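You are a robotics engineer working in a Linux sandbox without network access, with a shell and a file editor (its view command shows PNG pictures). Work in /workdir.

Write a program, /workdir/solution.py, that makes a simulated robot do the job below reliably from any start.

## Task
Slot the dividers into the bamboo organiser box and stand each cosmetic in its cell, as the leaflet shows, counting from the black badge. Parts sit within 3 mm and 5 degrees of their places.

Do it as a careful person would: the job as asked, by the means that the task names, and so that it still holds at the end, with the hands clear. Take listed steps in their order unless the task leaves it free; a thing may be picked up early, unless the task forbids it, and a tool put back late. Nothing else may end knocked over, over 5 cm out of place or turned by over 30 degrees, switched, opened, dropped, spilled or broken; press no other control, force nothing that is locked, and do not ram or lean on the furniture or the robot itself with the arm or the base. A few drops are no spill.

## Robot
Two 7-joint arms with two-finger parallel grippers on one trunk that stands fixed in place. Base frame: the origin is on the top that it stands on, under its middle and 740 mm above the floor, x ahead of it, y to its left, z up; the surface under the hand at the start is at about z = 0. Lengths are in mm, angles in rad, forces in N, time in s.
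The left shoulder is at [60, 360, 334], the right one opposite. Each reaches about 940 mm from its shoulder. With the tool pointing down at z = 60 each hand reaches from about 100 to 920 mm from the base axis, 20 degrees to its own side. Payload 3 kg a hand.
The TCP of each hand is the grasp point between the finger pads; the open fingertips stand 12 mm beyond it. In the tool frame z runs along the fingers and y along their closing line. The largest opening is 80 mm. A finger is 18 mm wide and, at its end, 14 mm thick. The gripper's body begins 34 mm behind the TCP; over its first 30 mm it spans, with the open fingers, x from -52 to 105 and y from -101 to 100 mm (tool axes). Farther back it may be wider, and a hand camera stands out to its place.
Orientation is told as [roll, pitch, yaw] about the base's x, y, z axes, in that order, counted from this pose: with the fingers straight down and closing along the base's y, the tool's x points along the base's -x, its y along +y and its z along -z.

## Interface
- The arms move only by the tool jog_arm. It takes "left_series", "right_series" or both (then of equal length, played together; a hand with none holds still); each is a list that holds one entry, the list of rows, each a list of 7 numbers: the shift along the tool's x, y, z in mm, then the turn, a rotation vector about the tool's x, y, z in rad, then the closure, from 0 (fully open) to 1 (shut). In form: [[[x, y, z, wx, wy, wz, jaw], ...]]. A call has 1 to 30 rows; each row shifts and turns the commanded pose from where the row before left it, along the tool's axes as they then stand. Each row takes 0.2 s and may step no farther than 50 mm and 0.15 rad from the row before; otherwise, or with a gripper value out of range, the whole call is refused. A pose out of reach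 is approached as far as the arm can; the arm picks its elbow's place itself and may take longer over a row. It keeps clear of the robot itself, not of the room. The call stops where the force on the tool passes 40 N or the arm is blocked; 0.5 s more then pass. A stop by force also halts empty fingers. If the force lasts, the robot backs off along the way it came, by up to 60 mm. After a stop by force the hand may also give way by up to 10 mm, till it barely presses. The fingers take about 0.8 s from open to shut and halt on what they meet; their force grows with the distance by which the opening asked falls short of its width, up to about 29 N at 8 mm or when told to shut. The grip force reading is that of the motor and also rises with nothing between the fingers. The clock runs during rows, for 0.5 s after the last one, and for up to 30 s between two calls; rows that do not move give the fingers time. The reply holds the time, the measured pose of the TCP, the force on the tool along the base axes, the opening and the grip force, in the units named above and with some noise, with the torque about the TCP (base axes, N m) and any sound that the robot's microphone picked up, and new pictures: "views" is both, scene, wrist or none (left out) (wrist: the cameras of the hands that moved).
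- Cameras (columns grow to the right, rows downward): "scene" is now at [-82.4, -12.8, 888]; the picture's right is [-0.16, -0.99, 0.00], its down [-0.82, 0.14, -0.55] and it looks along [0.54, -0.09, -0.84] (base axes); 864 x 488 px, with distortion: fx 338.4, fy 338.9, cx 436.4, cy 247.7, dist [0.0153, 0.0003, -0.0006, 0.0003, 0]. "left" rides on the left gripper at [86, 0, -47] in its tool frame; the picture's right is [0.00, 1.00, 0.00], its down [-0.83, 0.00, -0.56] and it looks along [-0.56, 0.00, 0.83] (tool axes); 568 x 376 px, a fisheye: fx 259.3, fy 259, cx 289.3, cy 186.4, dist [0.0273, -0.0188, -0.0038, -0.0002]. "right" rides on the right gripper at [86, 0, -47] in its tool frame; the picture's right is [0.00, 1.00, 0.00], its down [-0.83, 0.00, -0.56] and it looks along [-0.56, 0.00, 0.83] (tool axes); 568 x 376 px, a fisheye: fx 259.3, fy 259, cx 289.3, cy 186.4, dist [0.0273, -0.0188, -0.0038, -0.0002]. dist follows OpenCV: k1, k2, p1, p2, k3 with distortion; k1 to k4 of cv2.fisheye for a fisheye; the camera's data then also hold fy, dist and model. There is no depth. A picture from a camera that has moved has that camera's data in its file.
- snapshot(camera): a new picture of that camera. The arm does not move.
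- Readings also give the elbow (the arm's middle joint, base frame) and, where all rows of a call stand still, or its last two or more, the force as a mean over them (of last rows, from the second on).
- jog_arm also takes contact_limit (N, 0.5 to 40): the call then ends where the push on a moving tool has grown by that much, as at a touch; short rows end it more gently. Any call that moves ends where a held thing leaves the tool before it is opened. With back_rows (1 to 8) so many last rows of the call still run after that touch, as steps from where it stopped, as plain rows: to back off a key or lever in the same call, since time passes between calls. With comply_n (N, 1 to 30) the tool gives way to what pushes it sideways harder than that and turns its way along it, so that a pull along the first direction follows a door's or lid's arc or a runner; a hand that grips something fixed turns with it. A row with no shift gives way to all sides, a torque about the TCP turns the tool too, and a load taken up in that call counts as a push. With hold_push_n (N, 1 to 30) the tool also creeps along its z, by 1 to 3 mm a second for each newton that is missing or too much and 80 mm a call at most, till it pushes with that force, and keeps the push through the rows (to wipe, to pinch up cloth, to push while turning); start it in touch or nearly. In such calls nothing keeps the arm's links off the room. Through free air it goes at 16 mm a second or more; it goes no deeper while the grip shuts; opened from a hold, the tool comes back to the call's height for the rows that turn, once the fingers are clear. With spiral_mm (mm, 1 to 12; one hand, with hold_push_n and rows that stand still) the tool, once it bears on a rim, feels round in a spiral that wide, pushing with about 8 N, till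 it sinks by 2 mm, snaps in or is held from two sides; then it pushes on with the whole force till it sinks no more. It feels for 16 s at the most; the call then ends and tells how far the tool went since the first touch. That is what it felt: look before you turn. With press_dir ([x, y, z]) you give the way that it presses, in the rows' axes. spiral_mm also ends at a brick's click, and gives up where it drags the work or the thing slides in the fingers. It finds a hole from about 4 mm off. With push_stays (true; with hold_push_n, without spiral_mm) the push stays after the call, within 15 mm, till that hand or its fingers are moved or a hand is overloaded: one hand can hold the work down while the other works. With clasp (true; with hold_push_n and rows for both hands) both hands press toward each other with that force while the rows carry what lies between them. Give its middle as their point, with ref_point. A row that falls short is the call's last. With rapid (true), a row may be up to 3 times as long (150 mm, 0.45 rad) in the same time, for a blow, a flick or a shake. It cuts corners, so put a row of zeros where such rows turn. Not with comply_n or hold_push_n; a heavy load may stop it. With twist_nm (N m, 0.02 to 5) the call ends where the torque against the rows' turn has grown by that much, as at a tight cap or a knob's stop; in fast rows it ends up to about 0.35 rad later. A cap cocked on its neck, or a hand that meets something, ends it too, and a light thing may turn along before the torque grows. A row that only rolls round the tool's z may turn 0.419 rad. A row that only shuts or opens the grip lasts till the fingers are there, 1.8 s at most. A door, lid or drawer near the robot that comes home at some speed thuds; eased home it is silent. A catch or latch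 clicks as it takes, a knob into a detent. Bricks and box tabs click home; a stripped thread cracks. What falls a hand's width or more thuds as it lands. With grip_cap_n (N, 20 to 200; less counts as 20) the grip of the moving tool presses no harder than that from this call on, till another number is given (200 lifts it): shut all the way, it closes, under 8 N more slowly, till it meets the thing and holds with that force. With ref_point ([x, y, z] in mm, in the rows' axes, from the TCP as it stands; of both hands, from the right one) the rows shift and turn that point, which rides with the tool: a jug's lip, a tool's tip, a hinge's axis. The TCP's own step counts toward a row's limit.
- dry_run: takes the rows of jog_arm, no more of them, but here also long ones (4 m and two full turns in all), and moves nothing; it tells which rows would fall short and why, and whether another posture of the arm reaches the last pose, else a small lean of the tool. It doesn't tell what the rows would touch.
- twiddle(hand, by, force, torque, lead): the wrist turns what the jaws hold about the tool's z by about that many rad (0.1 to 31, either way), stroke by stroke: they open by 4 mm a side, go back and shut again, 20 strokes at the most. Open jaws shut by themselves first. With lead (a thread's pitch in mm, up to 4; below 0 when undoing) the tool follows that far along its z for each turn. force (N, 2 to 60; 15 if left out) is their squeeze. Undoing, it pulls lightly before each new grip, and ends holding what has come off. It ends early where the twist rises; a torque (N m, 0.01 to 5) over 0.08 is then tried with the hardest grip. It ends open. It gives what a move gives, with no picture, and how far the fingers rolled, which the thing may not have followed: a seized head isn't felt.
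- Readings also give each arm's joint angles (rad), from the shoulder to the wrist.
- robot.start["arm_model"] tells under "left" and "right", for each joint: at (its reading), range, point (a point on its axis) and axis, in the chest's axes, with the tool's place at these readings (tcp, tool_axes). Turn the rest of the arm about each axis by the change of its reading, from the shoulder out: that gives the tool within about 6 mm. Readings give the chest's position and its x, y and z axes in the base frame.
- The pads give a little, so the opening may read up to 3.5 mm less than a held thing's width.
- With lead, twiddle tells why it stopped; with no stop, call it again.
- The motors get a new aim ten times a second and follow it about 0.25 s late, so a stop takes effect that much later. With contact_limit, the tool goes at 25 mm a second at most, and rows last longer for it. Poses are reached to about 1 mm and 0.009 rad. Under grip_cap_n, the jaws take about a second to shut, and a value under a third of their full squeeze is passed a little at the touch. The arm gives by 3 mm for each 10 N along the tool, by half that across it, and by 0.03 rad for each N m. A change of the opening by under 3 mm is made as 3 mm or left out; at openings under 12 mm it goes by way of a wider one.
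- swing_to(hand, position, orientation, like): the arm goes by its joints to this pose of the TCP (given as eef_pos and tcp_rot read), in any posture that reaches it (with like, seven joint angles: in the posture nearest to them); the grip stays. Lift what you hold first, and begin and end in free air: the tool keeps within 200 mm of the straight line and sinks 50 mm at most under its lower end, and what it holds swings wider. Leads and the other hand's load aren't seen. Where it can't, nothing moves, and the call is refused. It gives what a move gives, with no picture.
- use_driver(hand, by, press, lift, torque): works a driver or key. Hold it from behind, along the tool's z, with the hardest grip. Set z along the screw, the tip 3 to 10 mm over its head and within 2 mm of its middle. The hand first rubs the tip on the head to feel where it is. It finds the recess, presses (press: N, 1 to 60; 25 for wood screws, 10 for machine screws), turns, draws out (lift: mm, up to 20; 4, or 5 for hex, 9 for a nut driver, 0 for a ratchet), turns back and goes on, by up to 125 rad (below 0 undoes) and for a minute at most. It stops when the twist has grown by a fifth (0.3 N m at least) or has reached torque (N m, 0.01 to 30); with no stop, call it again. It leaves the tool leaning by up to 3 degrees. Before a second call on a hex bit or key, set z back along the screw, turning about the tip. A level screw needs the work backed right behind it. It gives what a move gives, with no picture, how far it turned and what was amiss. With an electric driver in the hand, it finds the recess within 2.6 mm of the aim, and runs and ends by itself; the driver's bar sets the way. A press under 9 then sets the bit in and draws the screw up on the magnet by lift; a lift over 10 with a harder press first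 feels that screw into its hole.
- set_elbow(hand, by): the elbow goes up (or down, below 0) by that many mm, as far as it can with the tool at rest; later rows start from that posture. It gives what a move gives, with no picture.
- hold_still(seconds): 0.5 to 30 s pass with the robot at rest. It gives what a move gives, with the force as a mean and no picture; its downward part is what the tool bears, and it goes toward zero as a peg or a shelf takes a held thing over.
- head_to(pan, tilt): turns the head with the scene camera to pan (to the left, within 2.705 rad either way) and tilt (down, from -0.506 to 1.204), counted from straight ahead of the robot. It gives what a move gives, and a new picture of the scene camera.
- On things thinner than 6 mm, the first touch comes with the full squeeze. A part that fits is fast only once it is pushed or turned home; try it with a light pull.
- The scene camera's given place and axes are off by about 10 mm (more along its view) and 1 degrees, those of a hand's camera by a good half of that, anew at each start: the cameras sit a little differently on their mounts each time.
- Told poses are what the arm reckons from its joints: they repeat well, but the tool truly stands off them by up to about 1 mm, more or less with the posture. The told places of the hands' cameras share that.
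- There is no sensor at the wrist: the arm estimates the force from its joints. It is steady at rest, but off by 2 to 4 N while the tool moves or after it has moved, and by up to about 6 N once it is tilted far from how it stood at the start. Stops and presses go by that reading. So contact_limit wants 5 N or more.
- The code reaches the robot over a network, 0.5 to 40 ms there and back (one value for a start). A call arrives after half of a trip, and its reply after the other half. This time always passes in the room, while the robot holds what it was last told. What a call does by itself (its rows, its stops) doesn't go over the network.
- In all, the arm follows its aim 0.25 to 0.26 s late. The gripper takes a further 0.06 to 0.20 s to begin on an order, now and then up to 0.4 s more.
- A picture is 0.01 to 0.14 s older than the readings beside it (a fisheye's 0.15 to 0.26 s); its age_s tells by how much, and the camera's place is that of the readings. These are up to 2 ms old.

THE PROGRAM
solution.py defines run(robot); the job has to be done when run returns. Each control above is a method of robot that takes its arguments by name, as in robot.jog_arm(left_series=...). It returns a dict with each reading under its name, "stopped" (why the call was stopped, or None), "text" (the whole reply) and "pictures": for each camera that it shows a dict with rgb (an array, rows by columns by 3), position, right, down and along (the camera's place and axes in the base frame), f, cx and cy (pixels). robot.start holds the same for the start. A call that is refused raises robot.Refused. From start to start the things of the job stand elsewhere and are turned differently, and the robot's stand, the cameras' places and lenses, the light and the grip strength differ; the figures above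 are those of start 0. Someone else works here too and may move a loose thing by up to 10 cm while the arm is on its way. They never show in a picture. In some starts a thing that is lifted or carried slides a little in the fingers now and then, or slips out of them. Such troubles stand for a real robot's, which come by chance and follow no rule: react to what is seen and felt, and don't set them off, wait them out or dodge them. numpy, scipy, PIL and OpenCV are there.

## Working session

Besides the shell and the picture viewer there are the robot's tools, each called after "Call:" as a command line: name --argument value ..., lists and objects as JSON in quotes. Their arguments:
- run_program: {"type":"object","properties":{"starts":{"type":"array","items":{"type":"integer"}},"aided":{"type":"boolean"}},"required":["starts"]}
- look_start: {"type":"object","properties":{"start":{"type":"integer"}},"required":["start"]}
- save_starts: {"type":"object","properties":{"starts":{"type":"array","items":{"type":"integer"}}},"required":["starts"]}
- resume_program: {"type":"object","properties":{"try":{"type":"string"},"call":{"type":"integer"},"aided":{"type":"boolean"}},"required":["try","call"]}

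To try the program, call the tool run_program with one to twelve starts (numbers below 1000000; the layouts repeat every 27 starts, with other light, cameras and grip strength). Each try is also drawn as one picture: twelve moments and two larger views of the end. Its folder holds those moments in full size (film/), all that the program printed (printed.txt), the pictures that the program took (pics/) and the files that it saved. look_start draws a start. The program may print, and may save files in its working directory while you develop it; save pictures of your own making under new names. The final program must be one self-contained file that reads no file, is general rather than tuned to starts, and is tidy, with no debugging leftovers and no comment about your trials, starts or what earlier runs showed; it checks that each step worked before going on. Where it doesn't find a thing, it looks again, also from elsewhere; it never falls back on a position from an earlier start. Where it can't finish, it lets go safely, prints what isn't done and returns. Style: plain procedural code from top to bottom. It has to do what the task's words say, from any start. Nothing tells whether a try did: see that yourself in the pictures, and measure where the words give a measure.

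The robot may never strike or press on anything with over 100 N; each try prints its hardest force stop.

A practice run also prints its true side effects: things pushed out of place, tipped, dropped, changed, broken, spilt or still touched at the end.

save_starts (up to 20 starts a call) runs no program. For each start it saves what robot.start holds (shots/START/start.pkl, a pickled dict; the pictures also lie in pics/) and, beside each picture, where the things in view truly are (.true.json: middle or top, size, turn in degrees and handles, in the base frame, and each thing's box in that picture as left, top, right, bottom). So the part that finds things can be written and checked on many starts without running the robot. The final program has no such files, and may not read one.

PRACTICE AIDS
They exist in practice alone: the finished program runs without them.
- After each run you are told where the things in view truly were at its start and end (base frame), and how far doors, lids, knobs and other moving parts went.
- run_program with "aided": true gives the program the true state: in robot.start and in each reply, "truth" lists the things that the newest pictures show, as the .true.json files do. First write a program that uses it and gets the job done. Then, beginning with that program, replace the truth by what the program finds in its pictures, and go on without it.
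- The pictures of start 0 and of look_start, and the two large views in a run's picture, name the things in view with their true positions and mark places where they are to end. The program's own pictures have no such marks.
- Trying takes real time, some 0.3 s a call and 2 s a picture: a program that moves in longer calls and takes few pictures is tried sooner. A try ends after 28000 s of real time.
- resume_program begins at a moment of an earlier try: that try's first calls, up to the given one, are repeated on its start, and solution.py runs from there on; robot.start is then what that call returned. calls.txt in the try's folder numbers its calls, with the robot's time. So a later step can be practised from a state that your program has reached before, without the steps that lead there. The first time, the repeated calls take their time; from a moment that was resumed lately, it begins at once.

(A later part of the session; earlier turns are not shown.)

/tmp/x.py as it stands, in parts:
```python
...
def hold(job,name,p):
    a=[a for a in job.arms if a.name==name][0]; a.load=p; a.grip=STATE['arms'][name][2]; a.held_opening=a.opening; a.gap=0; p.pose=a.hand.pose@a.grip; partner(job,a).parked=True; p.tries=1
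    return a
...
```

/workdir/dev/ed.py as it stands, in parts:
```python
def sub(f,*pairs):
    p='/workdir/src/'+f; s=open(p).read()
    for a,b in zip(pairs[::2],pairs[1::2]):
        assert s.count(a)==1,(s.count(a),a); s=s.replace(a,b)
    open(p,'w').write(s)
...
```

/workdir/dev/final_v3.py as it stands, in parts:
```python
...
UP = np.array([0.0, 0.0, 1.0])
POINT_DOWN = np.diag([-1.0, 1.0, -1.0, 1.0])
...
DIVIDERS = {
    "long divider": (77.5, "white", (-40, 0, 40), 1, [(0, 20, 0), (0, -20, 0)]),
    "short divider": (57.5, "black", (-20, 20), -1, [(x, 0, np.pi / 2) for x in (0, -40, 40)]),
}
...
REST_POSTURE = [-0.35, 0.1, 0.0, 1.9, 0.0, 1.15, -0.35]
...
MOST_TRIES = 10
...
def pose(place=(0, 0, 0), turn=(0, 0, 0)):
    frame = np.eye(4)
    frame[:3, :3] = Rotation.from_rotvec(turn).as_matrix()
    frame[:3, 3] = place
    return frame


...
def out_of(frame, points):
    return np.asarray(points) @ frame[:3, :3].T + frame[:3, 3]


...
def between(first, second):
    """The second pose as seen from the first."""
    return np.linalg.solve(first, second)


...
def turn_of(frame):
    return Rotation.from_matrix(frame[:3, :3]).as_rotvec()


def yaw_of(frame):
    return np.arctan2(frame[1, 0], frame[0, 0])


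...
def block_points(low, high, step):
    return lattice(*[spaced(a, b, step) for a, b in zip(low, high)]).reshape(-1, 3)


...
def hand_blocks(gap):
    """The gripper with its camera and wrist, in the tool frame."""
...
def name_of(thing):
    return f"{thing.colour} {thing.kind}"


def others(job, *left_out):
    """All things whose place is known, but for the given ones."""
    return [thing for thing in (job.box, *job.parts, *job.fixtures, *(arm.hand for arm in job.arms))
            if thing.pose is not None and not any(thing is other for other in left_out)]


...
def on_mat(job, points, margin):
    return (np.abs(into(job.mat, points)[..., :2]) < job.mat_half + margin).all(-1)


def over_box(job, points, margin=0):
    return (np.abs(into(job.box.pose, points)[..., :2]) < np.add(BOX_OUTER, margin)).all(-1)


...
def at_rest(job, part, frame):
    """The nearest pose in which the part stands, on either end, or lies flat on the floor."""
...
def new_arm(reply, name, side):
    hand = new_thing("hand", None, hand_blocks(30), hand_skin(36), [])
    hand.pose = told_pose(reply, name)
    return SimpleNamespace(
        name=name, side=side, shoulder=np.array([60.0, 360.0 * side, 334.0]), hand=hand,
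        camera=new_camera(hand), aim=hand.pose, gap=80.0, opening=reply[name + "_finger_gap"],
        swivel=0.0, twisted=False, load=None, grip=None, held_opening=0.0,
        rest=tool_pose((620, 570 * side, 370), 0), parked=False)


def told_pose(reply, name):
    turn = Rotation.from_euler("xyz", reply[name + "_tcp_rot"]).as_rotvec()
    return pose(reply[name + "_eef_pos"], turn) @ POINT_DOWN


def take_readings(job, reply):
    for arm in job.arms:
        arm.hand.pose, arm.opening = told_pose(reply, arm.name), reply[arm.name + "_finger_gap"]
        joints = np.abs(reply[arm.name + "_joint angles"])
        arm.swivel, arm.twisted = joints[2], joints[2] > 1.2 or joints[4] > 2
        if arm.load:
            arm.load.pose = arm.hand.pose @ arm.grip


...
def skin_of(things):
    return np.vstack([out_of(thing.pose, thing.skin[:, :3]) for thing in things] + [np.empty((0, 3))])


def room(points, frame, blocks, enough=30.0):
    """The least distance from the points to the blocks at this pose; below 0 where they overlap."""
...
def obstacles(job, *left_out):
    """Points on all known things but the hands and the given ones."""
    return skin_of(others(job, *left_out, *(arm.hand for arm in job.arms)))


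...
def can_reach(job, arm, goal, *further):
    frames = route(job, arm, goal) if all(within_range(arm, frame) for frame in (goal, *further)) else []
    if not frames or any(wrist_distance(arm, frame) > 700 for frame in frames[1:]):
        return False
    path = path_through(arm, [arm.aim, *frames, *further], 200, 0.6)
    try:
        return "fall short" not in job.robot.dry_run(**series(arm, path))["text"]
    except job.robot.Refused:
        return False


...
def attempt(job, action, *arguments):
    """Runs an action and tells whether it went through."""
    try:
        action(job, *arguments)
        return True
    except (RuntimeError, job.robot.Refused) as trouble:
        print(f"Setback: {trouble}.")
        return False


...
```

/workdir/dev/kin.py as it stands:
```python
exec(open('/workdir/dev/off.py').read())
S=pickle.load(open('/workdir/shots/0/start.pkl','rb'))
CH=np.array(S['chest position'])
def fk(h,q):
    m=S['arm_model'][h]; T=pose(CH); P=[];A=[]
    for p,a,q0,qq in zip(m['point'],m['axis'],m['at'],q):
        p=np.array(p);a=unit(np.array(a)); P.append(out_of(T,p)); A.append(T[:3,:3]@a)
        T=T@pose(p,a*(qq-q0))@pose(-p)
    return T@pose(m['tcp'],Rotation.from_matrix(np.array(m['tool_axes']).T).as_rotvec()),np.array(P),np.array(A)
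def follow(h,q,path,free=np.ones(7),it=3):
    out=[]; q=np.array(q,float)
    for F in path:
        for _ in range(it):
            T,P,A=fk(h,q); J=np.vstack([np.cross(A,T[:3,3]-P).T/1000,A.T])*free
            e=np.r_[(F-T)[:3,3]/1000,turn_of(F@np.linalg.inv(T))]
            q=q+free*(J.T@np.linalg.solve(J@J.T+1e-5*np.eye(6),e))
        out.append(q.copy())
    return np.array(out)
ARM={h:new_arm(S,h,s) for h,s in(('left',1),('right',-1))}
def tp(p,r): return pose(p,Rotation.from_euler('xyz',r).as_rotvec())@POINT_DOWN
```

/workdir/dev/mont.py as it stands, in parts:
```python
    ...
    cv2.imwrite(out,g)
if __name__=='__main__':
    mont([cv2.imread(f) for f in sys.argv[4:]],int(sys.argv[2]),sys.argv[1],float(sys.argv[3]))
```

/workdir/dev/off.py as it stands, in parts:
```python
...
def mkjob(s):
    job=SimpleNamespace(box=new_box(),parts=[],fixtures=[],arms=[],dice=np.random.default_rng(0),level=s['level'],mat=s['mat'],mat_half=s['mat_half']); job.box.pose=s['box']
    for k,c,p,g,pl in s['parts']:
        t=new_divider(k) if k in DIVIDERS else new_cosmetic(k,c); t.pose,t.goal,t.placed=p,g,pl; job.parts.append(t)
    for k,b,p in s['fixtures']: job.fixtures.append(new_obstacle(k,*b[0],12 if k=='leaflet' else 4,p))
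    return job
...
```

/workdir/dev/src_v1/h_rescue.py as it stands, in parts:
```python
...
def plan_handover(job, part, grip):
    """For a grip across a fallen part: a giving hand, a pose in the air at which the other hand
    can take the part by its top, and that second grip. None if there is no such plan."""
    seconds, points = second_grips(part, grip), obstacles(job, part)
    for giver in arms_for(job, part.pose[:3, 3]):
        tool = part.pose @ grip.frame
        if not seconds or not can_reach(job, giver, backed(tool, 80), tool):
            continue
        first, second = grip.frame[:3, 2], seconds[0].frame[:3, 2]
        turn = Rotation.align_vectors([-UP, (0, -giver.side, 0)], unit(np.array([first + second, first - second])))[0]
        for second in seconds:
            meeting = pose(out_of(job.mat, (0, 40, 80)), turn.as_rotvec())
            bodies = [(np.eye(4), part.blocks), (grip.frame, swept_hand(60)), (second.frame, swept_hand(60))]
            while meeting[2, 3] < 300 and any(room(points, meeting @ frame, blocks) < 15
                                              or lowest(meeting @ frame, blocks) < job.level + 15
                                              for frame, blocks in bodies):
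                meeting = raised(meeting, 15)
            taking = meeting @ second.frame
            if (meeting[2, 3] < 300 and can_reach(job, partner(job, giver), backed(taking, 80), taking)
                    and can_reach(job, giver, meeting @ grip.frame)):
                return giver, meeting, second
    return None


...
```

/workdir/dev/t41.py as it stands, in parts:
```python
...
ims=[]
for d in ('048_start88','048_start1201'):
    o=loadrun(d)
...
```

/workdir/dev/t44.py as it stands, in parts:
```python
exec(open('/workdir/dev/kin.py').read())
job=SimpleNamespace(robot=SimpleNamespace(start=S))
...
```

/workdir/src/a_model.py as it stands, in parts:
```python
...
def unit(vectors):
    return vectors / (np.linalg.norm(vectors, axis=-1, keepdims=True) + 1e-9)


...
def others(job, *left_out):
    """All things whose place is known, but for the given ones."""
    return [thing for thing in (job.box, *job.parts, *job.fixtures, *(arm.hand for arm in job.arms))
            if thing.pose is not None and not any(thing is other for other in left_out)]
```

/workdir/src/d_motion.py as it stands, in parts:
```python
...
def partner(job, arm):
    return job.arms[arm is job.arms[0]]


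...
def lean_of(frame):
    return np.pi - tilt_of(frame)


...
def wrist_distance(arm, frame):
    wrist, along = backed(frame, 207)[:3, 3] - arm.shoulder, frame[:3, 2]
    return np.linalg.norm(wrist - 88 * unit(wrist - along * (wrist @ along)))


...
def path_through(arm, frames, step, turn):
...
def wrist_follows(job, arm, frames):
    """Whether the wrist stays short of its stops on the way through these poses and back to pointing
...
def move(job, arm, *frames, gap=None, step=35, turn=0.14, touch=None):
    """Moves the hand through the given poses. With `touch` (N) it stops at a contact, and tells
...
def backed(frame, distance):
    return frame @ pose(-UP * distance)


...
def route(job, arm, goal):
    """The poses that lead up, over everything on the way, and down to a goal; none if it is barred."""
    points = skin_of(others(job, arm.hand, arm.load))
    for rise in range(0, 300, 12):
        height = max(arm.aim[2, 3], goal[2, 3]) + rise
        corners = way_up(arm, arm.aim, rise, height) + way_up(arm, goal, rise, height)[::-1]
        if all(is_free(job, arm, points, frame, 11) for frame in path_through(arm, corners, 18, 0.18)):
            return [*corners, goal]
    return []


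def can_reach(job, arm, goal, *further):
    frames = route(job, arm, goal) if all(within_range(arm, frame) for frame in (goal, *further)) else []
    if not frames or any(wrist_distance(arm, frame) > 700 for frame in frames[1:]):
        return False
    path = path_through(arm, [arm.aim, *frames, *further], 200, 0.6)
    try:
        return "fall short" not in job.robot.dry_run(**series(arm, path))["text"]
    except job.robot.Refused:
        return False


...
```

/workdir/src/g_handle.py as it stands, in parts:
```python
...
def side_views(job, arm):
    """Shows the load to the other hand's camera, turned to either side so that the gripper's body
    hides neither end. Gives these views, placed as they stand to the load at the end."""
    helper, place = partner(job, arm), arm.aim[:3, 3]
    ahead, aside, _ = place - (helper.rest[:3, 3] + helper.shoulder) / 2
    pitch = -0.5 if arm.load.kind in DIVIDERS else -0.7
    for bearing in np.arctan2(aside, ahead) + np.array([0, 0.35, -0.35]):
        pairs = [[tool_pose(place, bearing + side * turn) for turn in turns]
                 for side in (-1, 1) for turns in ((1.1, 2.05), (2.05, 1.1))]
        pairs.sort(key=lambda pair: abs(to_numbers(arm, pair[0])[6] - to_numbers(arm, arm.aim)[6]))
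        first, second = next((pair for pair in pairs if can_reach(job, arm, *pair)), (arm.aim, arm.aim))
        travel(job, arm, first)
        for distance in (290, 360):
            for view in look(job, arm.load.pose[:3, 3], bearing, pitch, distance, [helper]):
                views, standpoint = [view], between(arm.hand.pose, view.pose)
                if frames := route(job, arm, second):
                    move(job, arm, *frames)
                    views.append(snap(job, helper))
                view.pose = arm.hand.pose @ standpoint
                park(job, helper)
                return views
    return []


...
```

```bash
cd /workdir && cat > dev/mock.py <<'E'
# kinematic mock: python3 dev/mock.py source n seed
import sys,pickle,glob,time,io,contextlib as cl
exec(open('/workdir/dev/kin.py').read())
if sys.argv[1]!='src': exec(open(sys.argv[1]).read())
RNG=np.array(S['arm_model']['left']['range'])
MOD={h:[np.array(S['arm_model'][h][k],float) for k in('point','axis','at')] for h in ARM}
HOME={h:pose(S['arm_model'][h]['tcp'],Rotation.from_matrix(np.array(S['arm_model'][h]['tool_axes']).T).as_rotvec()) for h in ARM}
def fk(h,q):
    p,a,q0=MOD[h]; Rs=Rotation.from_rotvec(a*(q-q0)[:,None]).as_matrix(); R=np.eye(3); t=CH.copy(); P=[];A=[]
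    for i in range(7):
        P.append(R@p[i]+t); A.append(R@a[i]); t=P[-1]-R@Rs[i]@p[i]; R=R@Rs[i]
    T=np.eye(4); T[:3,:3]=R; T[:3,3]=t
    return T@HOME[h],np.array(P),np.array(A)
def step(h,q,F,null=False):
    for _ in range(3):
        T,P,A=fk(h,q); J=np.vstack([np.cross(A,T[:3,3]-P).T/1000,A.T]); e=np.r_[(F-T)[:3,3]/1000,turn_of(F@np.linalg.inv(T))]
        free=np.ones(7)
        for _ in range(3):
            K=J*free; d=K.T@np.linalg.solve(K@K.T+1e-5*np.eye(6),e); d*=min(1,.5/(np.abs(d).max()+1e-9))
            bad=((q+d<RNG[:,0])|(q+d>RNG[:,1]))&(free>0)
            if not bad.any(): break
            free[bad]=0
        q=np.clip(q+d,*RNG.T)
        if np.abs(e).max()<.02: break
    return q,free.min()==0
def line(a,b): return np.linspace(a,b,10)
class Mock:
    class Refused(Exception): pass
    def __init__(s):
        s.start=S; s.q={}; s.gap={'left':60,'right':60}; s.hold={'left':0,'right':0}; s.worst={}; s.calls=0; s.width=0
        for h in ARM: s.q[h]=follow(h,REST_POSTURE,[ARM[h].rest],it=8)[-1]
        s.cmd={h:ARM[h].rest for h in ARM}
    def note(s,k,v):
        import traceback
        if v<s.worst.get(k,(1e9,))[0]: s.worst[k]=(round(float(v),2),'/'.join([f.name for f in traceback.extract_stack() if f.name in globals()][-5:-1]))
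    def reply(s):
        r=dict(stopped=None,text='')
        for h in ARM:
            T=fk(h,s.q[h])[0]; r[h+'_eef_pos']=T[:3,3]; r[h+'_tcp_rot']=Rotation.from_matrix((T@POINT_DOWN)[:3,:3]).as_euler('xyz'); r[h+'_finger_gap']=s.gap[h]; r[h+'_joint angles']=s.q[h].copy()
        return r
    def check(s,h):
        o='left' if h=='right' else 'right'; T,P,_=fk(h,s.q[h]); U,Q,_=fk(o,s.q[o])
        mine=np.vstack([line(P[1],P[3]),line(P[3],P[4])]); other=np.vstack([line(Q[1],Q[3]),line(Q[3],Q[4])])
        s.note('leaf',s.leaf.query(mine[3:])[0].min()); s.note('elbow',P[3][2]); s.note('low',mine[:,2].min())
        if np.linalg.norm((T-U)[:3,3])<520:
            hs=out_of(U,HS); s.note('hands',room(hs,T,hand_blocks(s.gap[h])[:7],60))
            s.note('arms',min(KDTree(other).query(mine)[0].min()-55,KDTree(hs).query(mine)[0].min(),KDTree(other).query(out_of(T,HS))[0].min()))
        s.note('things',room(s.pts(),T,hand_blocks(s.gap[h])[:7],30))
    def pts(s): return obstacles(s.job,*[a.load for a in s.job.arms if a.load])
    def jog_arm(s,contact_limit=None,dry=False,**k):
        (n,(rows,)),=k.items(); h=n[:-7]; F=s.cmd[h]; q=s.q[h]; short=False; s.calls+=1
        for r in rows:
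            r=np.array(r); G=F@pose(r[:3],r[3:6]); m=int(max(np.linalg.norm(r[:3])/60,np.linalg.norm(r[3:6])/.16))+1
            for i in range(1,m+1):
                q,lim=step(h,q,F@pose(r[:3]*i/m,r[3:6]*i/m))
                if not dry:
                    s.q[h]=q; s.check(h)
                    if lim: s.note('limit',0)
            F=G; M=between(F,fk(h,q)[0]); short|=np.linalg.norm(M[:3,3])>8 or np.linalg.norm(turn_of(M))>.08
        if dry: return dict(text='fall short' if short else '')
        s.q[h]=step(h,q,F)[0]; s.cmd[h]=F; g=80*(1-r[6]); M=between(F,fk(h,s.q[h])[0])
        if np.linalg.norm(M[:3,3])>6 or np.linalg.norm(turn_of(M))>.06: s.cmd[h]=fk(h,s.q[h])[0]
        if g<1 and not s.hold[h]: s.hold[h]=s.width
        if g>1: s.hold[h]=0
        s.gap[h]=max(g,s.hold[h]); return s.reply()
    def dry_run(s,**k): return s.jog_arm(dry=True,**k)
    def set_elbow(s,hand,by):
        h=hand
        for _ in range(40):
            T,P,A=fk(h,s.q[h]); J=np.vstack([np.cross(A,T[:3,3]-P).T/1000,A.T]); n=np.linalg.svd(J)[2][-1]*.1
            c=[q for q in(s.q[h]+n,s.q[h]-n) if (q>RNG[:,0]).all() and (q<RNG[:,1]).all()]
            c=[step(h,q,s.cmd[h])[0] for q in c]; c=[q for q in c if fk(h,q)[1][3][2]>P[3][2]+.05]
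            if not c: break
            s.q[h]=c[0]
        return s.reply()
    def swing_to(s,hand,**k):
        s.note('swing',0); s.q[hand]=follow(hand,REST_POSTURE,[ARM[hand].rest],it=8)[-1]; s.cmd[hand]=ARM[hand].rest; return s.reply()
HS=np.vstack([block_points(a,b,14) for a,b in hand_blocks(30)[:7]])
snap=lambda job,arm:SimpleNamespace(pose=arm.hand.pose)
fit=lambda job,v,t,f,*a,**k:(f,1.0); likeness=lambda *a:1; check_surroundings=lambda *a:None; track_box=lambda *a:True; survey=lambda job:None
has_slid=lambda job,*a:job.dice.random()<.35; fit_grip=lambda job,arm,side,*a:(job.robot.note('sideviews',len(side)) or 100,arm.load.pose); best_fit=lambda job,v,p,g:(job.robot.note('closeviews',len(v)) or 1,p.pose)
def confirm(job,v,p): p.pose=job.box.pose@p.goal; return True
_co=close_on
def close_on(job,arm,part,grip): job.robot.width=grip.width; job.robot.picks+=1; _co(job,arm,part,grip)
ST=[]
for d in('054_start142','052_start47','048_start1201','052_start115'):
    o=pickle.load(open(f'/workdir/runs/{d}/out.pkl','rb')); ST.append(next(r['job'] for r in o['pics'] if r['job'] and any(k=='holder' for k,_,_ in r['job']['fixtures'])))
def case(seed):
    rng=np.random.default_rng(seed); job=mkjob(ST[seed%4]); job.dice=rng; r=job.robot=Mock(); r.job=job; r.picks=0
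    job.arms=[new_arm(r.reply(),'left',1),new_arm(r.reply(),'right',-1)]
    for a in job.arms: a.parked=True
    r.leaf=KDTree(skin_of([f for f in job.fixtures if f.kind=='leaflet']))
    k=int(rng.integers(5)) if rng.random()<.5 else int(rng.integers(5,15))
    slots=[pose((x,y,-18),UP*w) for kk in DIVIDERS for x,y,w in DIVIDERS[kk][4]]
    for i,p in enumerate(job.parts[:k]):
        if i<5: p.goal=slots[i]
        p.pose=job.box.pose@p.goal; p.placed=True
    p=job.parts[k]; pts=obstacles(job,p)
    while True:
        xy=rng.uniform((-300,-150),(120,175)) if k<5 else rng.uniform((-200,-150),(320,160))
        p.pose=at_rest(job,p,pose(out_of(job.mat,(*xy,10)),UP*rng.uniform(0,7))@pose(turn=(np.pi/2*rng.choice([-1,1]),0,0)))
        if room(pts,p.pose,p.blocks)>1 and not over_box(job,p.pose[:3,3]) and on_mat(job,p.pose[:3,3],0): break
    desc=f'{seed} L{seed%4} {name_of(p)} {xy.round()} y{np.degrees(yaw_of(p.pose)):.0f}'; t=time.time(); out=io.StringIO()
    with cl.redirect_stdout(out):
        while not p.placed and p.tries<MOST_TRIES:
            p.tries+=1
            if not attempt(job,deal_with,p): attempt(job,recover)
    return dict(desc=desc,ok=p.placed,tries=p.tries,picks=r.picks,worst=r.worst,out=out.getvalue(),t=time.time()-t)
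def flags(c):
    w=c['worst']; L=dict(leaf=85,elbow=430,low=100,hands=4,arms=65,things=0,limit=1,swing=1,sideviews=1,closeviews=2)
    return {k:v for k,v in w.items() if v[0]<L[k]}
if __name__=='__main__' and len(sys.argv)>2:
    from multiprocessing import Pool
    seeds=eval(sys.argv[2]); C=Pool(2).map(case,seeds,1)
    for c in C:
        if flags(c) or not c['ok'] or c['out'] or c['tries']>4: print(c['desc'],'OK' if c['ok'] else 'FAIL',c['tries'],c['picks'],flags(c),sorted(set(c['out'].replace('Setback: ','').split('\n')))[1:])
    print(len(C),'ok',sum(c['ok'] for c in C),'tries',np.bincount([c['tries'] for c in C]),'t',np.mean([c['t'] for c in C]).round(1),{k:sum(k in flags(c) for c in C) for k in('leaf','elbow','hands','arms','things','limit','swing')})
E
export OMP_NUM_THREADS=1 OPENBLAS_NUM_THREADS=1; time python3 dev/mock.py dev/final_v3.py 'range(40)' 2>&1 | cut -c1-330
```

```text
3 L3 white long divider [-102.  101.] y12 OK 2 3 {'leaf': (39.27, 'attempt/deal_with/stand_up/let_go'), 'swing': (0.0, 'attempt/deal_with/stand_up/set_down')} []
6 L2 red lipstick [129.  59.] y132 OK 2 3 {'swing': (0.0, 'case/attempt/deal_with/choose_grip'), 'limit': (0.0, 'stand_up/pick_up/close_on/close_on')} []
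10 L2 purple varnish [-129.   64.] y-22 OK 2 3 {'limit': (0.0, 'deal_with/close_views/look/travel')} []
16 L0 blue balm [-151.  -42.] y-111 OK 2 3 {'swing': (0.0, 'case/attempt/deal_with/choose_grip')} []
17 L1 teal varnish [95. 39.] y3 OK 3 4 {'swing': (0.0, 'case/attempt/deal_with/choose_grip')} []
18 L2 white long divider [10. 69.] y-109 OK 2 3 {'limit': (0.0, 'stand_up/set_down/hover_over/travel'), 'swing': (0.0, 'run/case/attempt/deal_with')} []
19 L3 white long divider [  2. 104.] y-144 OK 2 3 {'limit': (0.0, 'stand_up/set_down/park/travel'), 'swing': (0.0, 'attempt/deal_with/stand_up/set_down')} []
25 L1 black short divider [-49. 107.] y112 OK 2 3 {'swing': (0.0, 'attempt/deal_with/stand_up/set_down')} []
26 L2 black short divider [-70.  56.] y68 OK 2 3 {'swing': (0.0, 'attempt/deal_with/stand_up/set_down')} []
27 L3 purple varnish [-137.  -50.] y13 OK 2 3 {'swing': (0.0, 'case/attempt/deal_with/choose_grip')} []
30 L2 black short divider [-43.  92.] y-157 OK 2 3 {'swing': (0.0, 'attempt/deal_with/stand_up/set_down')} []
31 L3 pink lipstick [-43.  33.] y35 OK 5 5 {} []
32 L0 black short divider [-47. 147.] y164 OK 3 3 {'leaf': (71.87, 'attempt/deal_with/stand_up/drag_clear'), 'limit': (0.0, 'attempt/deal_with/stand_up/drag_clear')} []
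33 L1 white long divider [ 48. 113.] y107 OK 2 3 {'swing': (0.0, 'attempt/deal_with/stand_up/set_down')} []
34 L2 white long divider [105. 146.] y-88 FAIL 10 0 {} ['the white long divider cannot be gripped.']
35 L3 black short divider [ 80. 114.] y65 OK 3 4 {'swing': (0.0, 'case/attempt/deal_with/choose_grip'), 'limit': (0.0, 'attempt/deal_with/stand_up/travel')} []
37 L1 orange lipstick [ 34. 154.] y26 OK 3 3 {'swing': (0.0, 'case/attempt/deal_with/choose_grip')} []
40 ok 39 tries [ 0  0 27 11  0  1  0  0  0  0  1] t 2.3 {'leaf': 2, 'elbow': 0, 'hands': 0, 'arms': 0, 'things': 0, 'limit': 6, 'swing': 13}
real	0m47.052s
user	1m31.245s
sys	0m1.101s
```

```bash
cd /workdir && python3 - <<'E'
exec(open('/workdir/dev/ed.py').read())
sub('d_motion.py',
'''    if not frames or any(wrist_distance(arm, frame) > 700 for frame in frames[1:]):
        return False
''','''    if (not frames or any(wrist_distance(arm, frame) > 700 for frame in frames[1:])
            or not wrist_follows(job, arm, [*frames, *further])):
        return False
''',
'''    points = skin_of(others(job, arm.hand, arm.load))
    for rise''','''    points, other_hand = skin_of(others(job, arm.hand, arm.load)), skin_of([partner(job, arm).hand])
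    for rise''',
'''            return [*corners, goal]
''','''            way = path_through(arm, [arm.aim, *corners, goal], 18, 0.18)[1:]
            barred = any(room(other_hand, frame, hand_blocks(arm.opening)) < 3 for frame in way)
            return [] if barred else [*corners, goal]
''')
sub('g_handle.py','''                if frames := route(job, arm, second):
                    move(job, arm, *frames)
''','''                if can_reach(job, arm, second):
                    move(job, arm, *route(job, arm, second))
''')
sub('h_rescue.py','''        turn = Rotation.align_vectors([-UP, (0, -giver.side, 0)], unit(np.array([first + second, first - second])))[0]
''','''        turn = Rotation.align_vectors([(-0.25, 0, -0.97), (0, -giver.side, 0)],
                                      unit(np.array([first + second, first - second])))[0]
''','''            taking = meeting @ second.frame
            if (meeting[2, 3] < 300 and can_reach(job, partner(job, giver), backed(taking, 80), taking)
                    and can_reach(job, giver, meeting @ grip.frame)):
''','''            giving, taking = meeting @ grip.frame, meeting @ second.frame
            if (meeting[2, 3] < 300 and can_reach(job, giver, giving, backed(giving, 110))
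                    and can_reach(job, partner(job, giver), backed(taking, 80), taking)):
''')
E
export OMP_NUM_THREADS=1 OPENBLAS_NUM_THREADS=1; time python3 dev/mock.py src 'range(120)' 2>&1 | cut -c1-330
```

```text
6 L2 red lipstick [129.  59.] y132 OK 2 3 {'swing': (0.0, 'case/attempt/deal_with/choose_grip')} []
8 L0 white long divider [-134.  -22.] y-113 OK 3 4 {'swing': (0.0, 'case/attempt/deal_with/choose_grip')} []
31 L3 pink lipstick [-43.  33.] y35 OK 5 5 {} []
34 L2 white long divider [105. 146.] y-88 FAIL 10 0 {} ['the white long divider cannot be gripped.']
35 L3 black short divider [ 80. 114.] y65 OK 3 4 {'swing': (0.0, 'case/attempt/deal_with/choose_grip')} []
37 L1 orange lipstick [ 34. 154.] y26 OK 3 3 {'swing': (0.0, 'case/attempt/deal_with/choose_grip')} []
49 L1 black short divider [-253.  140.] y-109 FAIL 10 0 {} ['the black short divider cannot be gripped.']
51 L3 yellow balm [-87. 100.] y-66 OK 2 3 {'swing': (0.0, 'case/attempt/deal_with/choose_grip')} []
52 L0 purple varnish [  70. -148.] y-139 OK 3 4 {'swing': (0.0, 'attempt/deal_with/close_views/look')} []
55 L3 green balm [192.  68.] y20 OK 2 3 {'swing': (0.0, 'case/attempt/deal_with/choose_grip')} []
56 L0 yellow varnish [310.  75.] y-142 OK 3 4 {'elbow': (376.07, 'attempt/deal_with/stand_up/travel'), 'swing': (0.0, 'case/attempt/deal_with/choose_grip'), 'limit': (0.0, 'attempt/deal_with/stand_up/travel')} []
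72 L0 orange lipstick [296. 131.] y140 OK 2 3 {'swing': (0.0, 'attempt/deal_with/stand_up/set_down')} []
82 L2 orange lipstick [-87. 154.] y164 OK 3 3 {'leaf': (73.65, 'attempt/deal_with/stand_up/drag_clear')} []
83 L3 black short divider [103. 102.] y63 OK 4 5 {'leaf': (79.73, 'stand_up/pick_up/close_on/close_on'), 'swing': (0.0, 'case/attempt/deal_with/choose_grip')} []
89 L1 purple varnish [ 180. -144.] y-143 OK 2 3 {'leaf': (79.62, 'stand_up/pick_up/close_on/close_on'), 'elbow': (424.89, 'stand_up/pick_up/close_on/close_on')} []
93 L1 orange lipstick [-170.  151.] y177 OK 4 4 {'elbow': (427.43, 'attempt/deal_with/stand_up/drag_clear'), 'things': (-1.56, 'deal_with/stand_up/set_down/lower')} []
100 L0 teal varnish [110.  95.] y5 OK 2 3 {'swing': (0.0, 'case/attempt/deal_with/choose_grip')} []
107 L3 yellow balm [61. 78.] y-163 OK 2 3 {'swing': (0.0, 'case/attempt/deal_with/choose_grip')} []
115 L3 purple varnish [ 83. 105.] y0 OK 2 3 {'swing': (0.0, 'case/attempt/deal_with/choose_grip')} []
116 L0 black short divider [98. 57.] y-116 OK 4 5 {'swing': (0.0, 'case/attempt/deal_with/choose_grip')} []
120 ok 118 tries [ 0  0 79 32  6  1  0  0  0  0  2] t 2.9 {'leaf': 3, 'elbow': 3, 'hands': 0, 'arms': 0, 'things': 1, 'limit': 1, 'swing': 14}
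real	2m59.267s
user	5m54.556s
sys	0m0.919s
```

```bash
cd /workdir && cat > dev/t45.py <<'E'
import sys; seeds=eval(sys.argv[1]); sys.argv=['x','src']
exec(open('/workdir/dev/mock.py').read())
import traceback
_j=Mock.jog_arm; _e=Mock.set_elbow
def show(s,h,tag):
    T,P,_=fk(h,s.q[h]); st=[f.name for f in traceback.extract_stack() if f.name in globals()]
    if 'look' not in st: print(tag,'/'.join(st[-5:-2])[-32:],h[0],T[:3,3].round(),round(lean_of(T),2),s.q[h].round(1),P[3].round())
def jog_arm(s,**k):
    r=_j(s,**k)
    if not k.get('dry'): show(s,'left' if 'left_series' in k else 'right','')
    return r
def se(s,hand,by):
    r=_e(s,hand,by); show(s,hand,'E'); return r
Mock.jog_arm=jog_arm; Mock.set_elbow=se; del jog_arm,se
for s in seeds: print(case(s))
E
python3 dev/t45.py '[56]' | sed 's/  */ /g' | head -40;  python3 dev/t45.py '[107]' | sed 's/  */ /g' | head -34
```

```text
{'desc': '56 L0 yellow varnish [310. 75.] y-142', 'ok': True, 'tries': 3, 'picks': 4, 'worst': {'leaf': (134.7, 'stand_up/clear_neighbour/set_down/let_go'), 'elbow': (376.07, 'attempt/deal_with/stand_up/travel'), 'low': (247.78, 'stand_up/pick_up/close_on/close_on'), 'things': (12.01, 'deal_with/stand_up/set_down/let_go'), 'closeviews': (4.0, 'case/attempt'), 'swing': (0.0, 'case/attempt/deal_with/choose_grip'), 'limit': (0.0, 'attempt/deal_with/stand_up/travel'), 'hands': (13.88, 'attempt/deal_with/stand_up/let_go'), 'arms': (143.92, 'stand_up/set_down/park/travel'), 'sideviews': (2.0, 'deal_with/stand_up/set_down/measure_grip')}, 'out': ' choose_grip/park/travel r [ 488. -384. 370.] 0.04 [-2.6 0.5 2.6 2.4 -0.3 1.2 -1. ] [ 22. -438. 649.]\nE park/travel/move r [ 488. -384. 370.] 0.04 [-2.8 0.4 2.8 2.4 -0.2 1.2 -1.1] [ 20. -400. 656.]\n choose_grip/park/travel r [ 620. -570. 370.] 0.0 [-2.9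 -0.2 2.5 1.8 0.1 1.2 -0.4] [ 184. -378. 636.]\nE park/travel/move r [ 620. -570. 370.] 0.0 [-2.9 -0.2 2.5 1.8 0.1 1.2 -0.4] [ 184. -378. 636.]\n choose_grip/park/travel r [ 620. -570. 370.] 0.0 [-0.4 0.1 -0. 1.8 0. 1.2 -0.4] [ 174. -403. 637.]\n close_on/close_on/travel r [194. 110. 175.] 0.0 [ 0.4 0.1 0.9 2.4 -0.2 0.6 -0.6] [ 118. -266. 641.]\nE close_on/travel/move r [194. 110. 175.] 0.0 [ 1. 0.1 0.3 2.4 -0. 0.6 -0.7] [ 97. -260. 643.]\n close_on/close_on/travel r [194. 110. 143.] 0.0 [ 1. 0.2 0.3 2.4 -0.1 0.6 -0.6] [ 111. -240. 634.]\n pick_up/close_on/close_on r [194. 110. 63.] 0.0 [ 1. 0.4 0.2 2.4 -0.2 0.4 -0.5] [ 142. -188. 599.]\n pick_up/close_on/close_on r [194. 110. 63.] 0.0 [ 1. 0.4 0.2 2.4 -0.2 0.4 -0.5] [ 142. -188. 599.]\n stand_up/clear_neighbour/pick_up r [194. 110. 118.] 0.0 [ 1. 0.2 0.3 2.4 -0.1 0.5 -0.6] [ 122. -224. 625.]\n set_down/hover_over/travel r [297. -72. 83.] 0.0 [ 0.7 0.1 0.1 2.8 -0. 0.2 -1.2] [ 134. -278. 642.]\n clear_neighbour/set_down/lower r [297. -72. 69.] 0.0 [ 0.7 0.1 0.1 2.8 -0.1 0.2 -1.2] [ 146. -267. 635.]\n clear_neighbour/set_down/lower r [297. -72. 58.] 0.0 [ 0.8 0.2 0.1 2.8 -0.1 0.2 -1.1] [ 156. -259. 629.]\n clear_neighbour/set_down/let_go r [297. -72. 58.] 0.0 [ 0.8 0.2 0.1 2.8 -0.1 0.2 -1.1] [ 156. -259. 629.]\n clear_neighbour/set_down/let_go r [297. -72. 133.] 0.0 [ 0.7 -0.1 0.2 2.8 0. 0.4 -1.2] [ 90. -316. 656.]\n choose_grip/park/travel r [ 488. -384. 370.] 0.04 [-0.1 -0.4 0.1 2.4 -0. 1.2 -1.2] [ 21. -346. 658.]\n choose_grip/park/travel r [ 620. -570. 370.] 0.0 [-0.4 0.1 0. 1.8 -0. 1.2 -0.4] [ 174. -403. 637.]\n close_on/close_on/travel l [159. 92. 99.] 0.35 [-0.1 -0.3 1.4 2.8 0.5 0.8 -0.1] [ 0. 271. 643.]\nE close_on/travel/move l [159. 92. 99.] 0.35 [ 0.9 -0.1 0.3 2.9 0.2 0.7 0.1] [ 76. 300. 655.]\n pick_up/close_on/close_on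 l [142. 114. 24.] 0.35 [0.9 0.2 0.3 2.9 0.1 0.4 0.2] [131. 233. 627.]\n pick_up/close_on/close_on l [142. 114. 24.] 0.35 [0.9 0.2 0.3 2.9 0.1 0.4 0.2] [131. 233. 627.]\n deal_with/stand_up/pick_up l [142. 114. 79.] 0.35 [ 0.9 -0. 0.3 2.9 0.2 0.6 0.1] [ 78. 294. 653.]\n deal_with/stand_up/travel l [294. -5. 117.] 0.0 [-0.6 -1.4 1.6 2.5 1.5 1.4 -1.2] [-164. 126. 376.]\nE stand_up/travel/move l [294. -5. 117.] 0.0 [-1.8 -0.1 2.8 2.6 0.1 0.4 -0.3] [111. 258. 640.]\n deal_with/stand_up/travel l [395. -85. 117.] 0.65 [-2. -0.4 2.8 2.3 1.4 0.7 -1.8] [160. 200. 601.]\nE stand_up/travel/move l [395. -85. 117.] 0.65 [-2. -0.4 2.8 2.3 1.4 0.7 -1.8] [160. 200. 601.]\n deal_with/stand_up/travel l [395. -85. 117.] 0.65 [-2. -0.4 2.8 2.3 1.4 0.7 -1.8] [160. 200. 601.]\nE stand_up/travel/move l [395. -85. 117.] 0.65 [-2. -0.4 2.8 2.3 1.4 0.7 -1.8] [160. 200. 601.]\n close_on/close_on/travel r [ 492. -305. 370.] 0.0 [-0.1 -0.4 0.2 2.4 0.1 1.2 -0.9] [ 20. -340. 658.]\n close_on/close_on/travel r [ 420. -158. 217.] 0.65 [ 0.3 -0.2 0. 2.6 0.9 0.9 -1.8] [ 89. -349. 659.]\n close_on/close_on/travel r [ 420. -158. 217.] 0.65 [ 0.3 -0.2 0. 2.6 0.9 0.9 -1.8] [ 89. -349. 659.]\n stand_up/close_on/close_on r [ 404. -112. 153.] 0.65 [ 0.4 0. 0.1 2.6 1.1 0.8 -1.9] [ 137. -322. 649.]\n stand_up/close_on/close_on r [ 404. -112. 153.] 0.65 [ 0.4 0. 0.1 2.6 1.1 0.8 -1.9] [ 137. -322. 649.]\n deal_with/stand_up/let_go l [395. -85. 117.] 0.65 [-2. -0.4 2.8 2.3 1.4 0.7 -1.8] [160. 200. 601.]\nE stand_up/let_go/move l [395. -85. 117.] 0.65 [-2. -0.4 2.8 2.3 1.4 0.7 -1.8] [160. 200. 601.]\n deal_with/stand_up/let_go l [415. -28. 196.] 0.65 [-2. -0.1 2.7 2.4 1.1 0.7 -1.7] [139. 273. 639.]\nE stand_up/let_go/move l [415. -28. 196.] 0.65 [-2.1 -0.1 2.8 2.4 1.1 0.7 -1.7] [141. 275. 639.]\n deal_with/stand_up/let_go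 l [417. -22. 204.] 0.65 [-2.1 -0.1 2.8 2.4 1.1 0.7 -1.6] [138. 282. 642.]\nE stand_up/let_go/move l [417. -22. 204.] 0.65 [-2.1 -0.1 2.8 2.4 1.1 0.7 -1.6] [138. 282. 642.]\n set_down/park/travel l [462. 110. 370.] 0.0 [-2.2 0.3 2.7 2.2 -0.1 1.2 -0.5] [ 80. 387. 659.]\nE park/travel/move l [462. 110. 370.] 0.0 [-2.2 0.3 2.8 2.2 -0.1 1.1 -0.5] [ 76. 382. 660.]\n set_down/park/travel l [575. 439. 370.] 0.0 [-2.6 0.1 2.5 2.1 -0.1 1.2 -0.4] [104. 394. 656.]\nE park/travel/move l [575. 439. 370.] 0.0 [-2.8 0.1 2.7 2.1 -0.1 1.2 -0.4] [105. 384. 657.]\n set_down/park/travel l [620. 570. 370.] 0.0 [-2.9 -0.2 2.5 1.8 0.1 1.2 -0.4] [184. 378. 636.]\nE park/travel/move l [620. 570. 370.] 0.0 [-2.9 -0.2 2.5 1.8 0.1 1.2 -0.4] [184. 378. 636.]\n set_down/park/travel l [620. 570. 370.] 0.0 [-0.4 0.1 -0. 1.8 0. 1.2 -0.4] [174. 403. 637.]\n set_down/hover_over/travel r [ 367. -129. 91.] 0.0 [ 0.4 0.1 0.2 2.8 -0.1 0.3 -0.9] [ 151. -301. 642.]\n set_down/hover_over/travel r [ 367. -129. 91.] 0.0 [ 0.4 0.1 0.2 2.8 -0.1 0.3 -0.9] [ 151. -301. 642.]\n stand_up/set_down/measure_grip r [ 367. -129. 176.] 0.0 [ 0.4 -0.2 0.2 2.8 0.1 0.6 -1. ] [ 65. -336. 660.]\n measure_grip/side_views/travel r [ 367. -129. 176.] 0.0 [ 0.3 -0.2 0.4 2.8 0.1 0.6 0. ] [ 59. -328. 659.]\n set_down/measure_grip/side_views r [ 367. -129. 176.] 0.0 [ 0.2 -0.2 0.5 2.8 0.2 0.6 0.9] [ 53. -320. 658.]\nE measure_grip/side_views/move r [ 367. -129. 176.] 0.0 [ 0.6 -0.2 0. 2.8 0. 0.6 1.1] [ 74. -347. 660.]\n side_views/park/travel l [418. 151. 370.] 0.0 [ 0.2 -0.5 0.3 2.4 0.2 1.2 -0.8] [-14. 345. 652.]\n side_views/park/travel l [562. 450. 370.] 0.0 [-0.2 -0.1 0.1 2.1 0. 1.2 -0.5] [ 98. 364. 659.]\n side_views/park/travel l [620. 570. 370.] 0.0 [-0.3 0.1 -0. 1.8 0. 1.2 -0.4] [175. 402. 637.]\n set_down/hover_over/travel r [ 367.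 -129. 91.] 0.0 [ 0.6 0.1 0. 2.8 -0. 0.3 1.2] [ 147. -296. 642.]\n stand_up/set_down/lower r [ 367. -129. 77.] 0.0 [ 0.6 0.1 0. 2.8 -0. 0.2 1.2] [ 160. -288. 636.]\n stand_up/set_down/lower r [ 367. -129. 66.] 0.0 [ 0.6 0.2 0. 2.8 -0. 0.2 1.2] [ 170. -281. 631.]\n stand_up/set_down/let_go r [ 367. -129. 66.] 0.0 [ 0.6 0.2 0. 2.8 -0. 0.2 1.2] [ 170. -281. 631.]\n stand_up/set_down/let_go r [ 367. -129. 141.] 0.0 [ 0.6 -0.1 0.1 2.8 0. 0.5 1.2] [ 102. -326. 656.]\n close_on/close_on/travel r [ 367. -129. 151.] 0.0 [ 0.7 -0.1 -0.1 2.8 -0. 0.5 -0.1] [ 96. -336. 658.]\n pick_up/close_on/close_on r [ 367. -129. 71.] 0.0 [ 0.7 0.2 -0.1 2.8 0. 0.2 -0.2] [ 162. -279. 634.]\n pick_up/close_on/close_on r [ 367. -129. 71.] 0.0 [ 0.7 0.2 -0.1 2.8 0. 0.2 -0.2] [ 162. -279. 634.]\n attempt/deal_with/pick_up r [ 367. -129. 126.] 0.0 [ 0.7 -0. -0.1 2.8 -0. 0.4 -0.1] [ 116. -319. 653.]\n line_up/hover_over/travel r [396. -14. 127.] 0.0 [ 0.8 0.2 -0. 2.5 0. 0.5 -0.6] [ 155. -261. 631.]\n put_in/line_up/measure_grip r [396. -14. 176.] 0.0 [ 0.8 0.1 -0. 2.5 0. 0.6 -0.6] [ 130. -287. 645.]\n measure_grip/side_views/travel r [396. -14. 176.] 0.0 [ 0.8 0.1 -0. 2.5 0. 0.6 0.2] [ 130. -287. 645.]\n line_up/measure_grip/side_views r [396. -14. 176.] 0.0 [ 0.9 0.1 -0.1 2.5 0. 0.6 1.1] [ 129. -286. 645.]\n side_views/park/travel l [447. 266. 370.] 0.0 [ 0. -0.5 0.2 2.5 0.1 1.2 -0.9] [-20. 347. 651.]\n side_views/park/travel l [620. 570. 370.] 0.0 [-0.3 0.1 -0. 1.8 0. 1.2 -0.4] [175. 402. 637.]\n side_views/park/travel l [620. 570. 370.] 0.0 [-0.3 0.1 -0. 1.8 0. 1.2 -0.4] [175. 402. 637.]\n line_up/hover_over/travel r [396. -14. 127.] 0.0 [ 0.8 0.2 -0. 2.5 0. 0.5 -0.6] [ 155. -261. 631.]\n attempt/deal_with/put_in r [396. -14. 127.] 0.0 [ 0.8 0.2 -0. 2.5 0. 0.5 -0.6] [ 155. -261. 631.]\n deal_with/put_in/lower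 r [396. -14. 83.] 0.0 [ 0.8 0.3 -0. 2.5 0. 0.4 -0.6] [ 178. -237. 613.]\n deal_with/put_in/lower r [396. -14. 72.] 0.0 [ 0.8 0.3 -0. 2.4 0. 0.4 -0.6] [ 183. -231. 607.]\n deal_with/put_in/let_go r [396. -14. 72.] 0.0 [ 0.8 0.3 -0. 2.4 0. 0.4 -0.6] [ 183. -231. 607.]\n deal_with/put_in/let_go r [396. -14. 147.] 0.0 [ 0.8 0.1 -0. 2.5 0. 0.6 -0.6] [ 144. -272. 637.]\n', 't': 7.7502968311309814}
{'desc': '107 L3 yellow balm [61. 78.] y-163', 'ok': True, 'tries': 2, 'picks': 3, 'worst': {'leaf': (132.18, 'attempt/deal_with/put_in/lower'), 'elbow': (570.66, 'attempt/deal_with/put_in/lower'), 'low': (239.79, 'stand_up/pick_up/close_on/close_on'), 'things': (4.01, 'deal_with/stand_up/set_down/let_go'), 'closeviews': (4.0, 'case/attempt'), 'swing': (0.0, 'case/attempt/deal_with/choose_grip'), 'hands': (19.88, 'deal_with/stand_up/close_on/close_on'), 'arms': (164.68, 'measure_grip/side_views/park/travel'), 'sideviews': (2.0, 'deal_with/stand_up/set_down/measure_grip')}, 'out': ' choose_grip/park/travel l [620. 570. 370.] 0.0 [ 1.6 -0.6 -1.7 1.8 -0.6 1.3 0. ] [141. 539. 595.]\nE park/travel/move l [620. 570. 370.] 0.0 [ 2.5 -0.1 -2.8 1.8 -0. 1.2 -0.3] [170. 413. 637.]\n choose_grip/park/travel l [620. 570. 370.] 0.0 [-0.4 0.1 -0. 1.8 0. 1.2 -0.4] [174. 403. 637.]\n close_on/close_on/travel l [301. -82. 107.] 0.3 [ 0.4 0.4 0.7 2.3 -0.9 0.7 0.6] [198. 243. 606.]\nE close_on/travel/move l [301. -82. 107.] 0.3 [ 1.1 0.3 -0. 2.4 -0.6 0.5 0.4] [133. 211. 616.]\n close_on/close_on/travel l [301. -82. 107.] 0.3 [ 1.1 0.3 -0. 2.4 -0.6 0.5 0.4] [133. 211. 616.]\n pick_up/close_on/close_on l [324. -75. 30.] 0.3 [ 1.1 0.5 -0.1 2.3 -0.7 0.4 0.5] [161. 163. 574.]\n pick_up/close_on/close_on l [324. -75. 30.] 0.3 [ 1.1 0.5 -0.1 2.3 -0.7 0.4 0.5] [161. 163. 574.]\n deal_with/stand_up/pick_up l [324.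 -75. 85.] 0.3 [ 1.1 0.3 -0.1 2.4 -0.7 0.5 0.4] [147. 199. 605.]\n deal_with/stand_up/travel l [397. -91. 144.] 0.41 [ 0.4 0.3 0.5 2.3 0.5 0.3 -1.1] [198. 257. 612.]\n deal_with/stand_up/travel l [397. -91. 144.] 0.82 [-0.1 0.5 0.9 2.3 1.2 0.3 -1.9] [254. 306. 591.]\nE stand_up/travel/move l [397. -91. 144.] 0.82 [ 0.8 0.3 0. 2.3 1.5 0.7 -2. ] [177. 233. 612.]\n close_on/close_on/travel r [ 479. -293. 370.] 0.0 [-0.1 -0.4 0.2 2.4 0.1 1.2 -0.9] [ 8. -340. 656.]\n close_on/close_on/travel r [ 416. -170. 219.] 0.82 [ 0.3 -0.2 -0.1 2.7 1. 1. -1.9] [ 89. -359. 659.]\n close_on/close_on/travel r [ 416. -170. 219.] 0.82 [ 0.3 -0.2 -0.1 2.7 1. 1. -1.9] [ 89. -359. 659.]\n stand_up/close_on/close_on r [ 402. -113. 164.] 0.82 [ 0.4 -0. -0. 2.6 1.3 0.9 -2.1] [ 134. -329. 651.]\n stand_up/close_on/close_on r [ 402. -113. 164.] 0.82 [ 0.4 -0. -0. 2.6 1.3 0.9 -2.1] [ 134. -329. 651.]\n deal_with/stand_up/let_go l [397. -91. 144.] 0.82 [ 0.8 0.3 0. 2.3 1.5 0.7 -2. ] [177. 233. 612.]\n deal_with/stand_up/let_go l [414. -21. 212.] 0.82 [ 0.8 0.1 -0.1 2.4 1.3 0.8 -1.8] [138. 295. 645.]\n deal_with/stand_up/let_go l [416. -14. 220.] 0.82 [ 0.7 0. -0.1 2.4 1.3 0.8 -1.8] [133. 302. 647.]\n set_down/park/travel l [450. 84. 370.] 0.0 [ 0.6 -0.2 -0. 2.2 -0. 1.1 -0.6] [ 66. 358. 661.]\n set_down/park/travel l [563. 408. 370.] 0.0 [ 0.3 -0.2 -0.4 2.1 -0.1 1.2 -0.5] [ 92. 381. 659.]\n set_down/park/travel l [620. 570. 370.] 0.0 [ 0.1 0.1 -0.5 1.8 0.1 1.2 -0.4] [181. 385. 636.]\nE park/travel/move l [620. 570. 370.] 0.0 [-0.2 0.1 -0.2 1.8 0. 1.2 -0.4] [176. 398. 637.]\n set_down/hover_over/travel r [ 366. -128. 137.] 0.0 [ 0.4 -0.1 0.2 2.8 0. 0.4 -0.7] [ 102. -320. 656.]\n set_down/hover_over/travel r [ 366. -128. 83.] 0.0 [ 0.4 0.1 0.2 2.8 -0.1 0.3 -0.6] [ 159. -298. 639.]\n stand_up/set_down/measure_grip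 r [ 366. -128. 168.] 0.0 [ 0.4 -0.2 0.2 2.8 0.1 0.5 -0.7] [ 72. -333. 659.]\n measure_grip/side_views/travel r [ 366. -128. 168.] 0.0 [ 0.3 -0.2 0.3 2.8 0.1 0.6 0. ] [ 68. -328. 659.]\n set_down/measure_grip/side_views r [ 366. -128. 168.] 0.0 [ 0.2 -0.2 0.5 2.8 0.2 0.6 1. ] [ 64. -321. 658.]\n side_views/park/travel l [417. 152. 370.] 0.0 [ 0.3 -0.4 0.2 2.4 0.1 1.2 -0.7] [ -6. 363. 654.]\n side_views/park/travel l [562. 450. 370.] 0.0 [-0.1 -0.1 -0.1 2.1 -0. 1.2 -0.5] [ 97. 371. 659.]\n side_views/park/travel l [620. 570. 370.] 0.0 [-0.2 0.1 -0.2 1.8 0. 1.2 -0.4] [176. 397. 637.]\n set_down/hover_over/travel r [ 366. -128. 83.] 0.0 [ 0.1 0.1 0.5 2.8 -0.2 0.3 1.3] [ 167. -308. 638.]\n stand_up/set_down/lower r [ 366. -128. 69.] 0.0 [ 0.2 0.2 0.4 2.8 -0.3 0.2 1.4] [ 184. -306. 631.]\n stand_up/set_down/lower r [ 366. -128. 58.] 0.0 [ 0.2 0.2 0.3 2.7 -0.4 0.2 1.4] [ 197. -302. 625.]\n stand_up/set_down/let_go r [ 366. -128. 58.] 0.0 [ 0.2 0.2 0.3 2.7 -0.4 0.2 1.4] [ 197. -302. 625.]\n stand_up/set_down/let_go r [ 366. -128. 133.] 0.0 [ 0.1 -0.1 0.6 2.8 0.1 0.4 1.1] [ 101. -311. 654.]\nE set_down/let_go/move r [ 366. -128. 133.] 0.0 [ 0.3 -0.1 0.4 2.8 0.1 0.4 1.1] [ 105. -316. 655.]\n close_on/close_on/travel r [ 366. -128. 143.] 0.0 [ 0.5 -0.1 0.2 2.8 0. 0.5 -0.7] [ 97. -324. 657.]\n pick_up/close_on/close_on r [ 366. -128. 63.] 0.0 [ 0.5 0.2 0.1 2.8 -0.1 0.2 -0.6] [ 179. -286. 629.]\n pick_up/close_on/close_on r [ 366. -128. 63.] 0.0 [ 0.5 0.2 0.1 2.8 -0.1 0.2 -0.6] [ 179. -286. 629.]\n attempt/deal_with/pick_up r [ 366. -128. 118.] 0.0 [ 0.4 -0. 0.2 2.8 0. 0.4 -0.7] [ 122. -312. 651.]\n line_up/hover_over/travel r [452. 43. 139.] 0.0 [ 0.5 0.3 0.3 2.2 -0.2 0.6 -0.7] [ 205. -250. 605.]\n put_in/line_up/measure_grip r [452. 43. 168.] 0.0 [ 0.5 0.3 0.3 2.2 -0.1 0.7 -0.7] [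 192. -259. 615.]\n measure_grip/side_views/travel r [452. 43. 168.] 0.0 [ 0.6 0.3 0.2 2.2 -0.1 0.7 0.1] [ 185. -252. 616.]\n line_up/measure_grip/side_views r [452. 43. 168.] 0.0 [ 0.8 0.3 0. 2.2 -0. 0.7 1. ] [ 178. -245. 616.]\n side_views/park/travel l [476. 312. 370.] 0.0 [ 0.1 -0.4 0. 2.4 0. 1.2 -0.8] [ 6. 362. 656.]\n side_views/park/travel l [620. 570. 370.] 0.0 [-0.2 0.1 -0.2 1.8 0. 1.2 -0.4] [176. 397. 637.]\n side_views/park/travel l [620. 570. 370.] 0.0 [-0.2 0.1 -0.2 1.8 0. 1.2 -0.4] [176. 397. 637.]\n line_up/hover_over/travel r [452. 43. 139.] 0.0 [ 0.5 0.3 0.3 2.2 -0.2 0.6 -0.7] [ 205. -250. 605.]\n attempt/deal_with/put_in r [452. 43. 139.] 0.0 [ 0.5 0.3 0.3 2.2 -0.2 0.6 -0.7] [ 205. -250. 605.]\n deal_with/put_in/lower r [452. 43. 75.] 0.0 [ 0.6 0.5 0.2 2.2 -0.2 0.5 -0.6] [ 235. -229. 576.]\n deal_with/put_in/lower r [452. 43. 64.] 0.0 [ 0.6 0.5 0.2 2.2 -0.2 0.5 -0.6] [ 240. -225. 571.]\n deal_with/put_in/let_go r [452. 43. 64.] 0.0 [ 0.6 0.5 0.2 2.2 -0.2 0.5 -0.6] [ 240. -225. 571.]\n deal_with/put_in/let_go r [452. 43. 139.] 0.0 [ 0.5 0.3 0.3 2.2 -0.2 0.6 -0.7] [ 206. -250. 605.]\n', 't': 2.3100008964538574}
```

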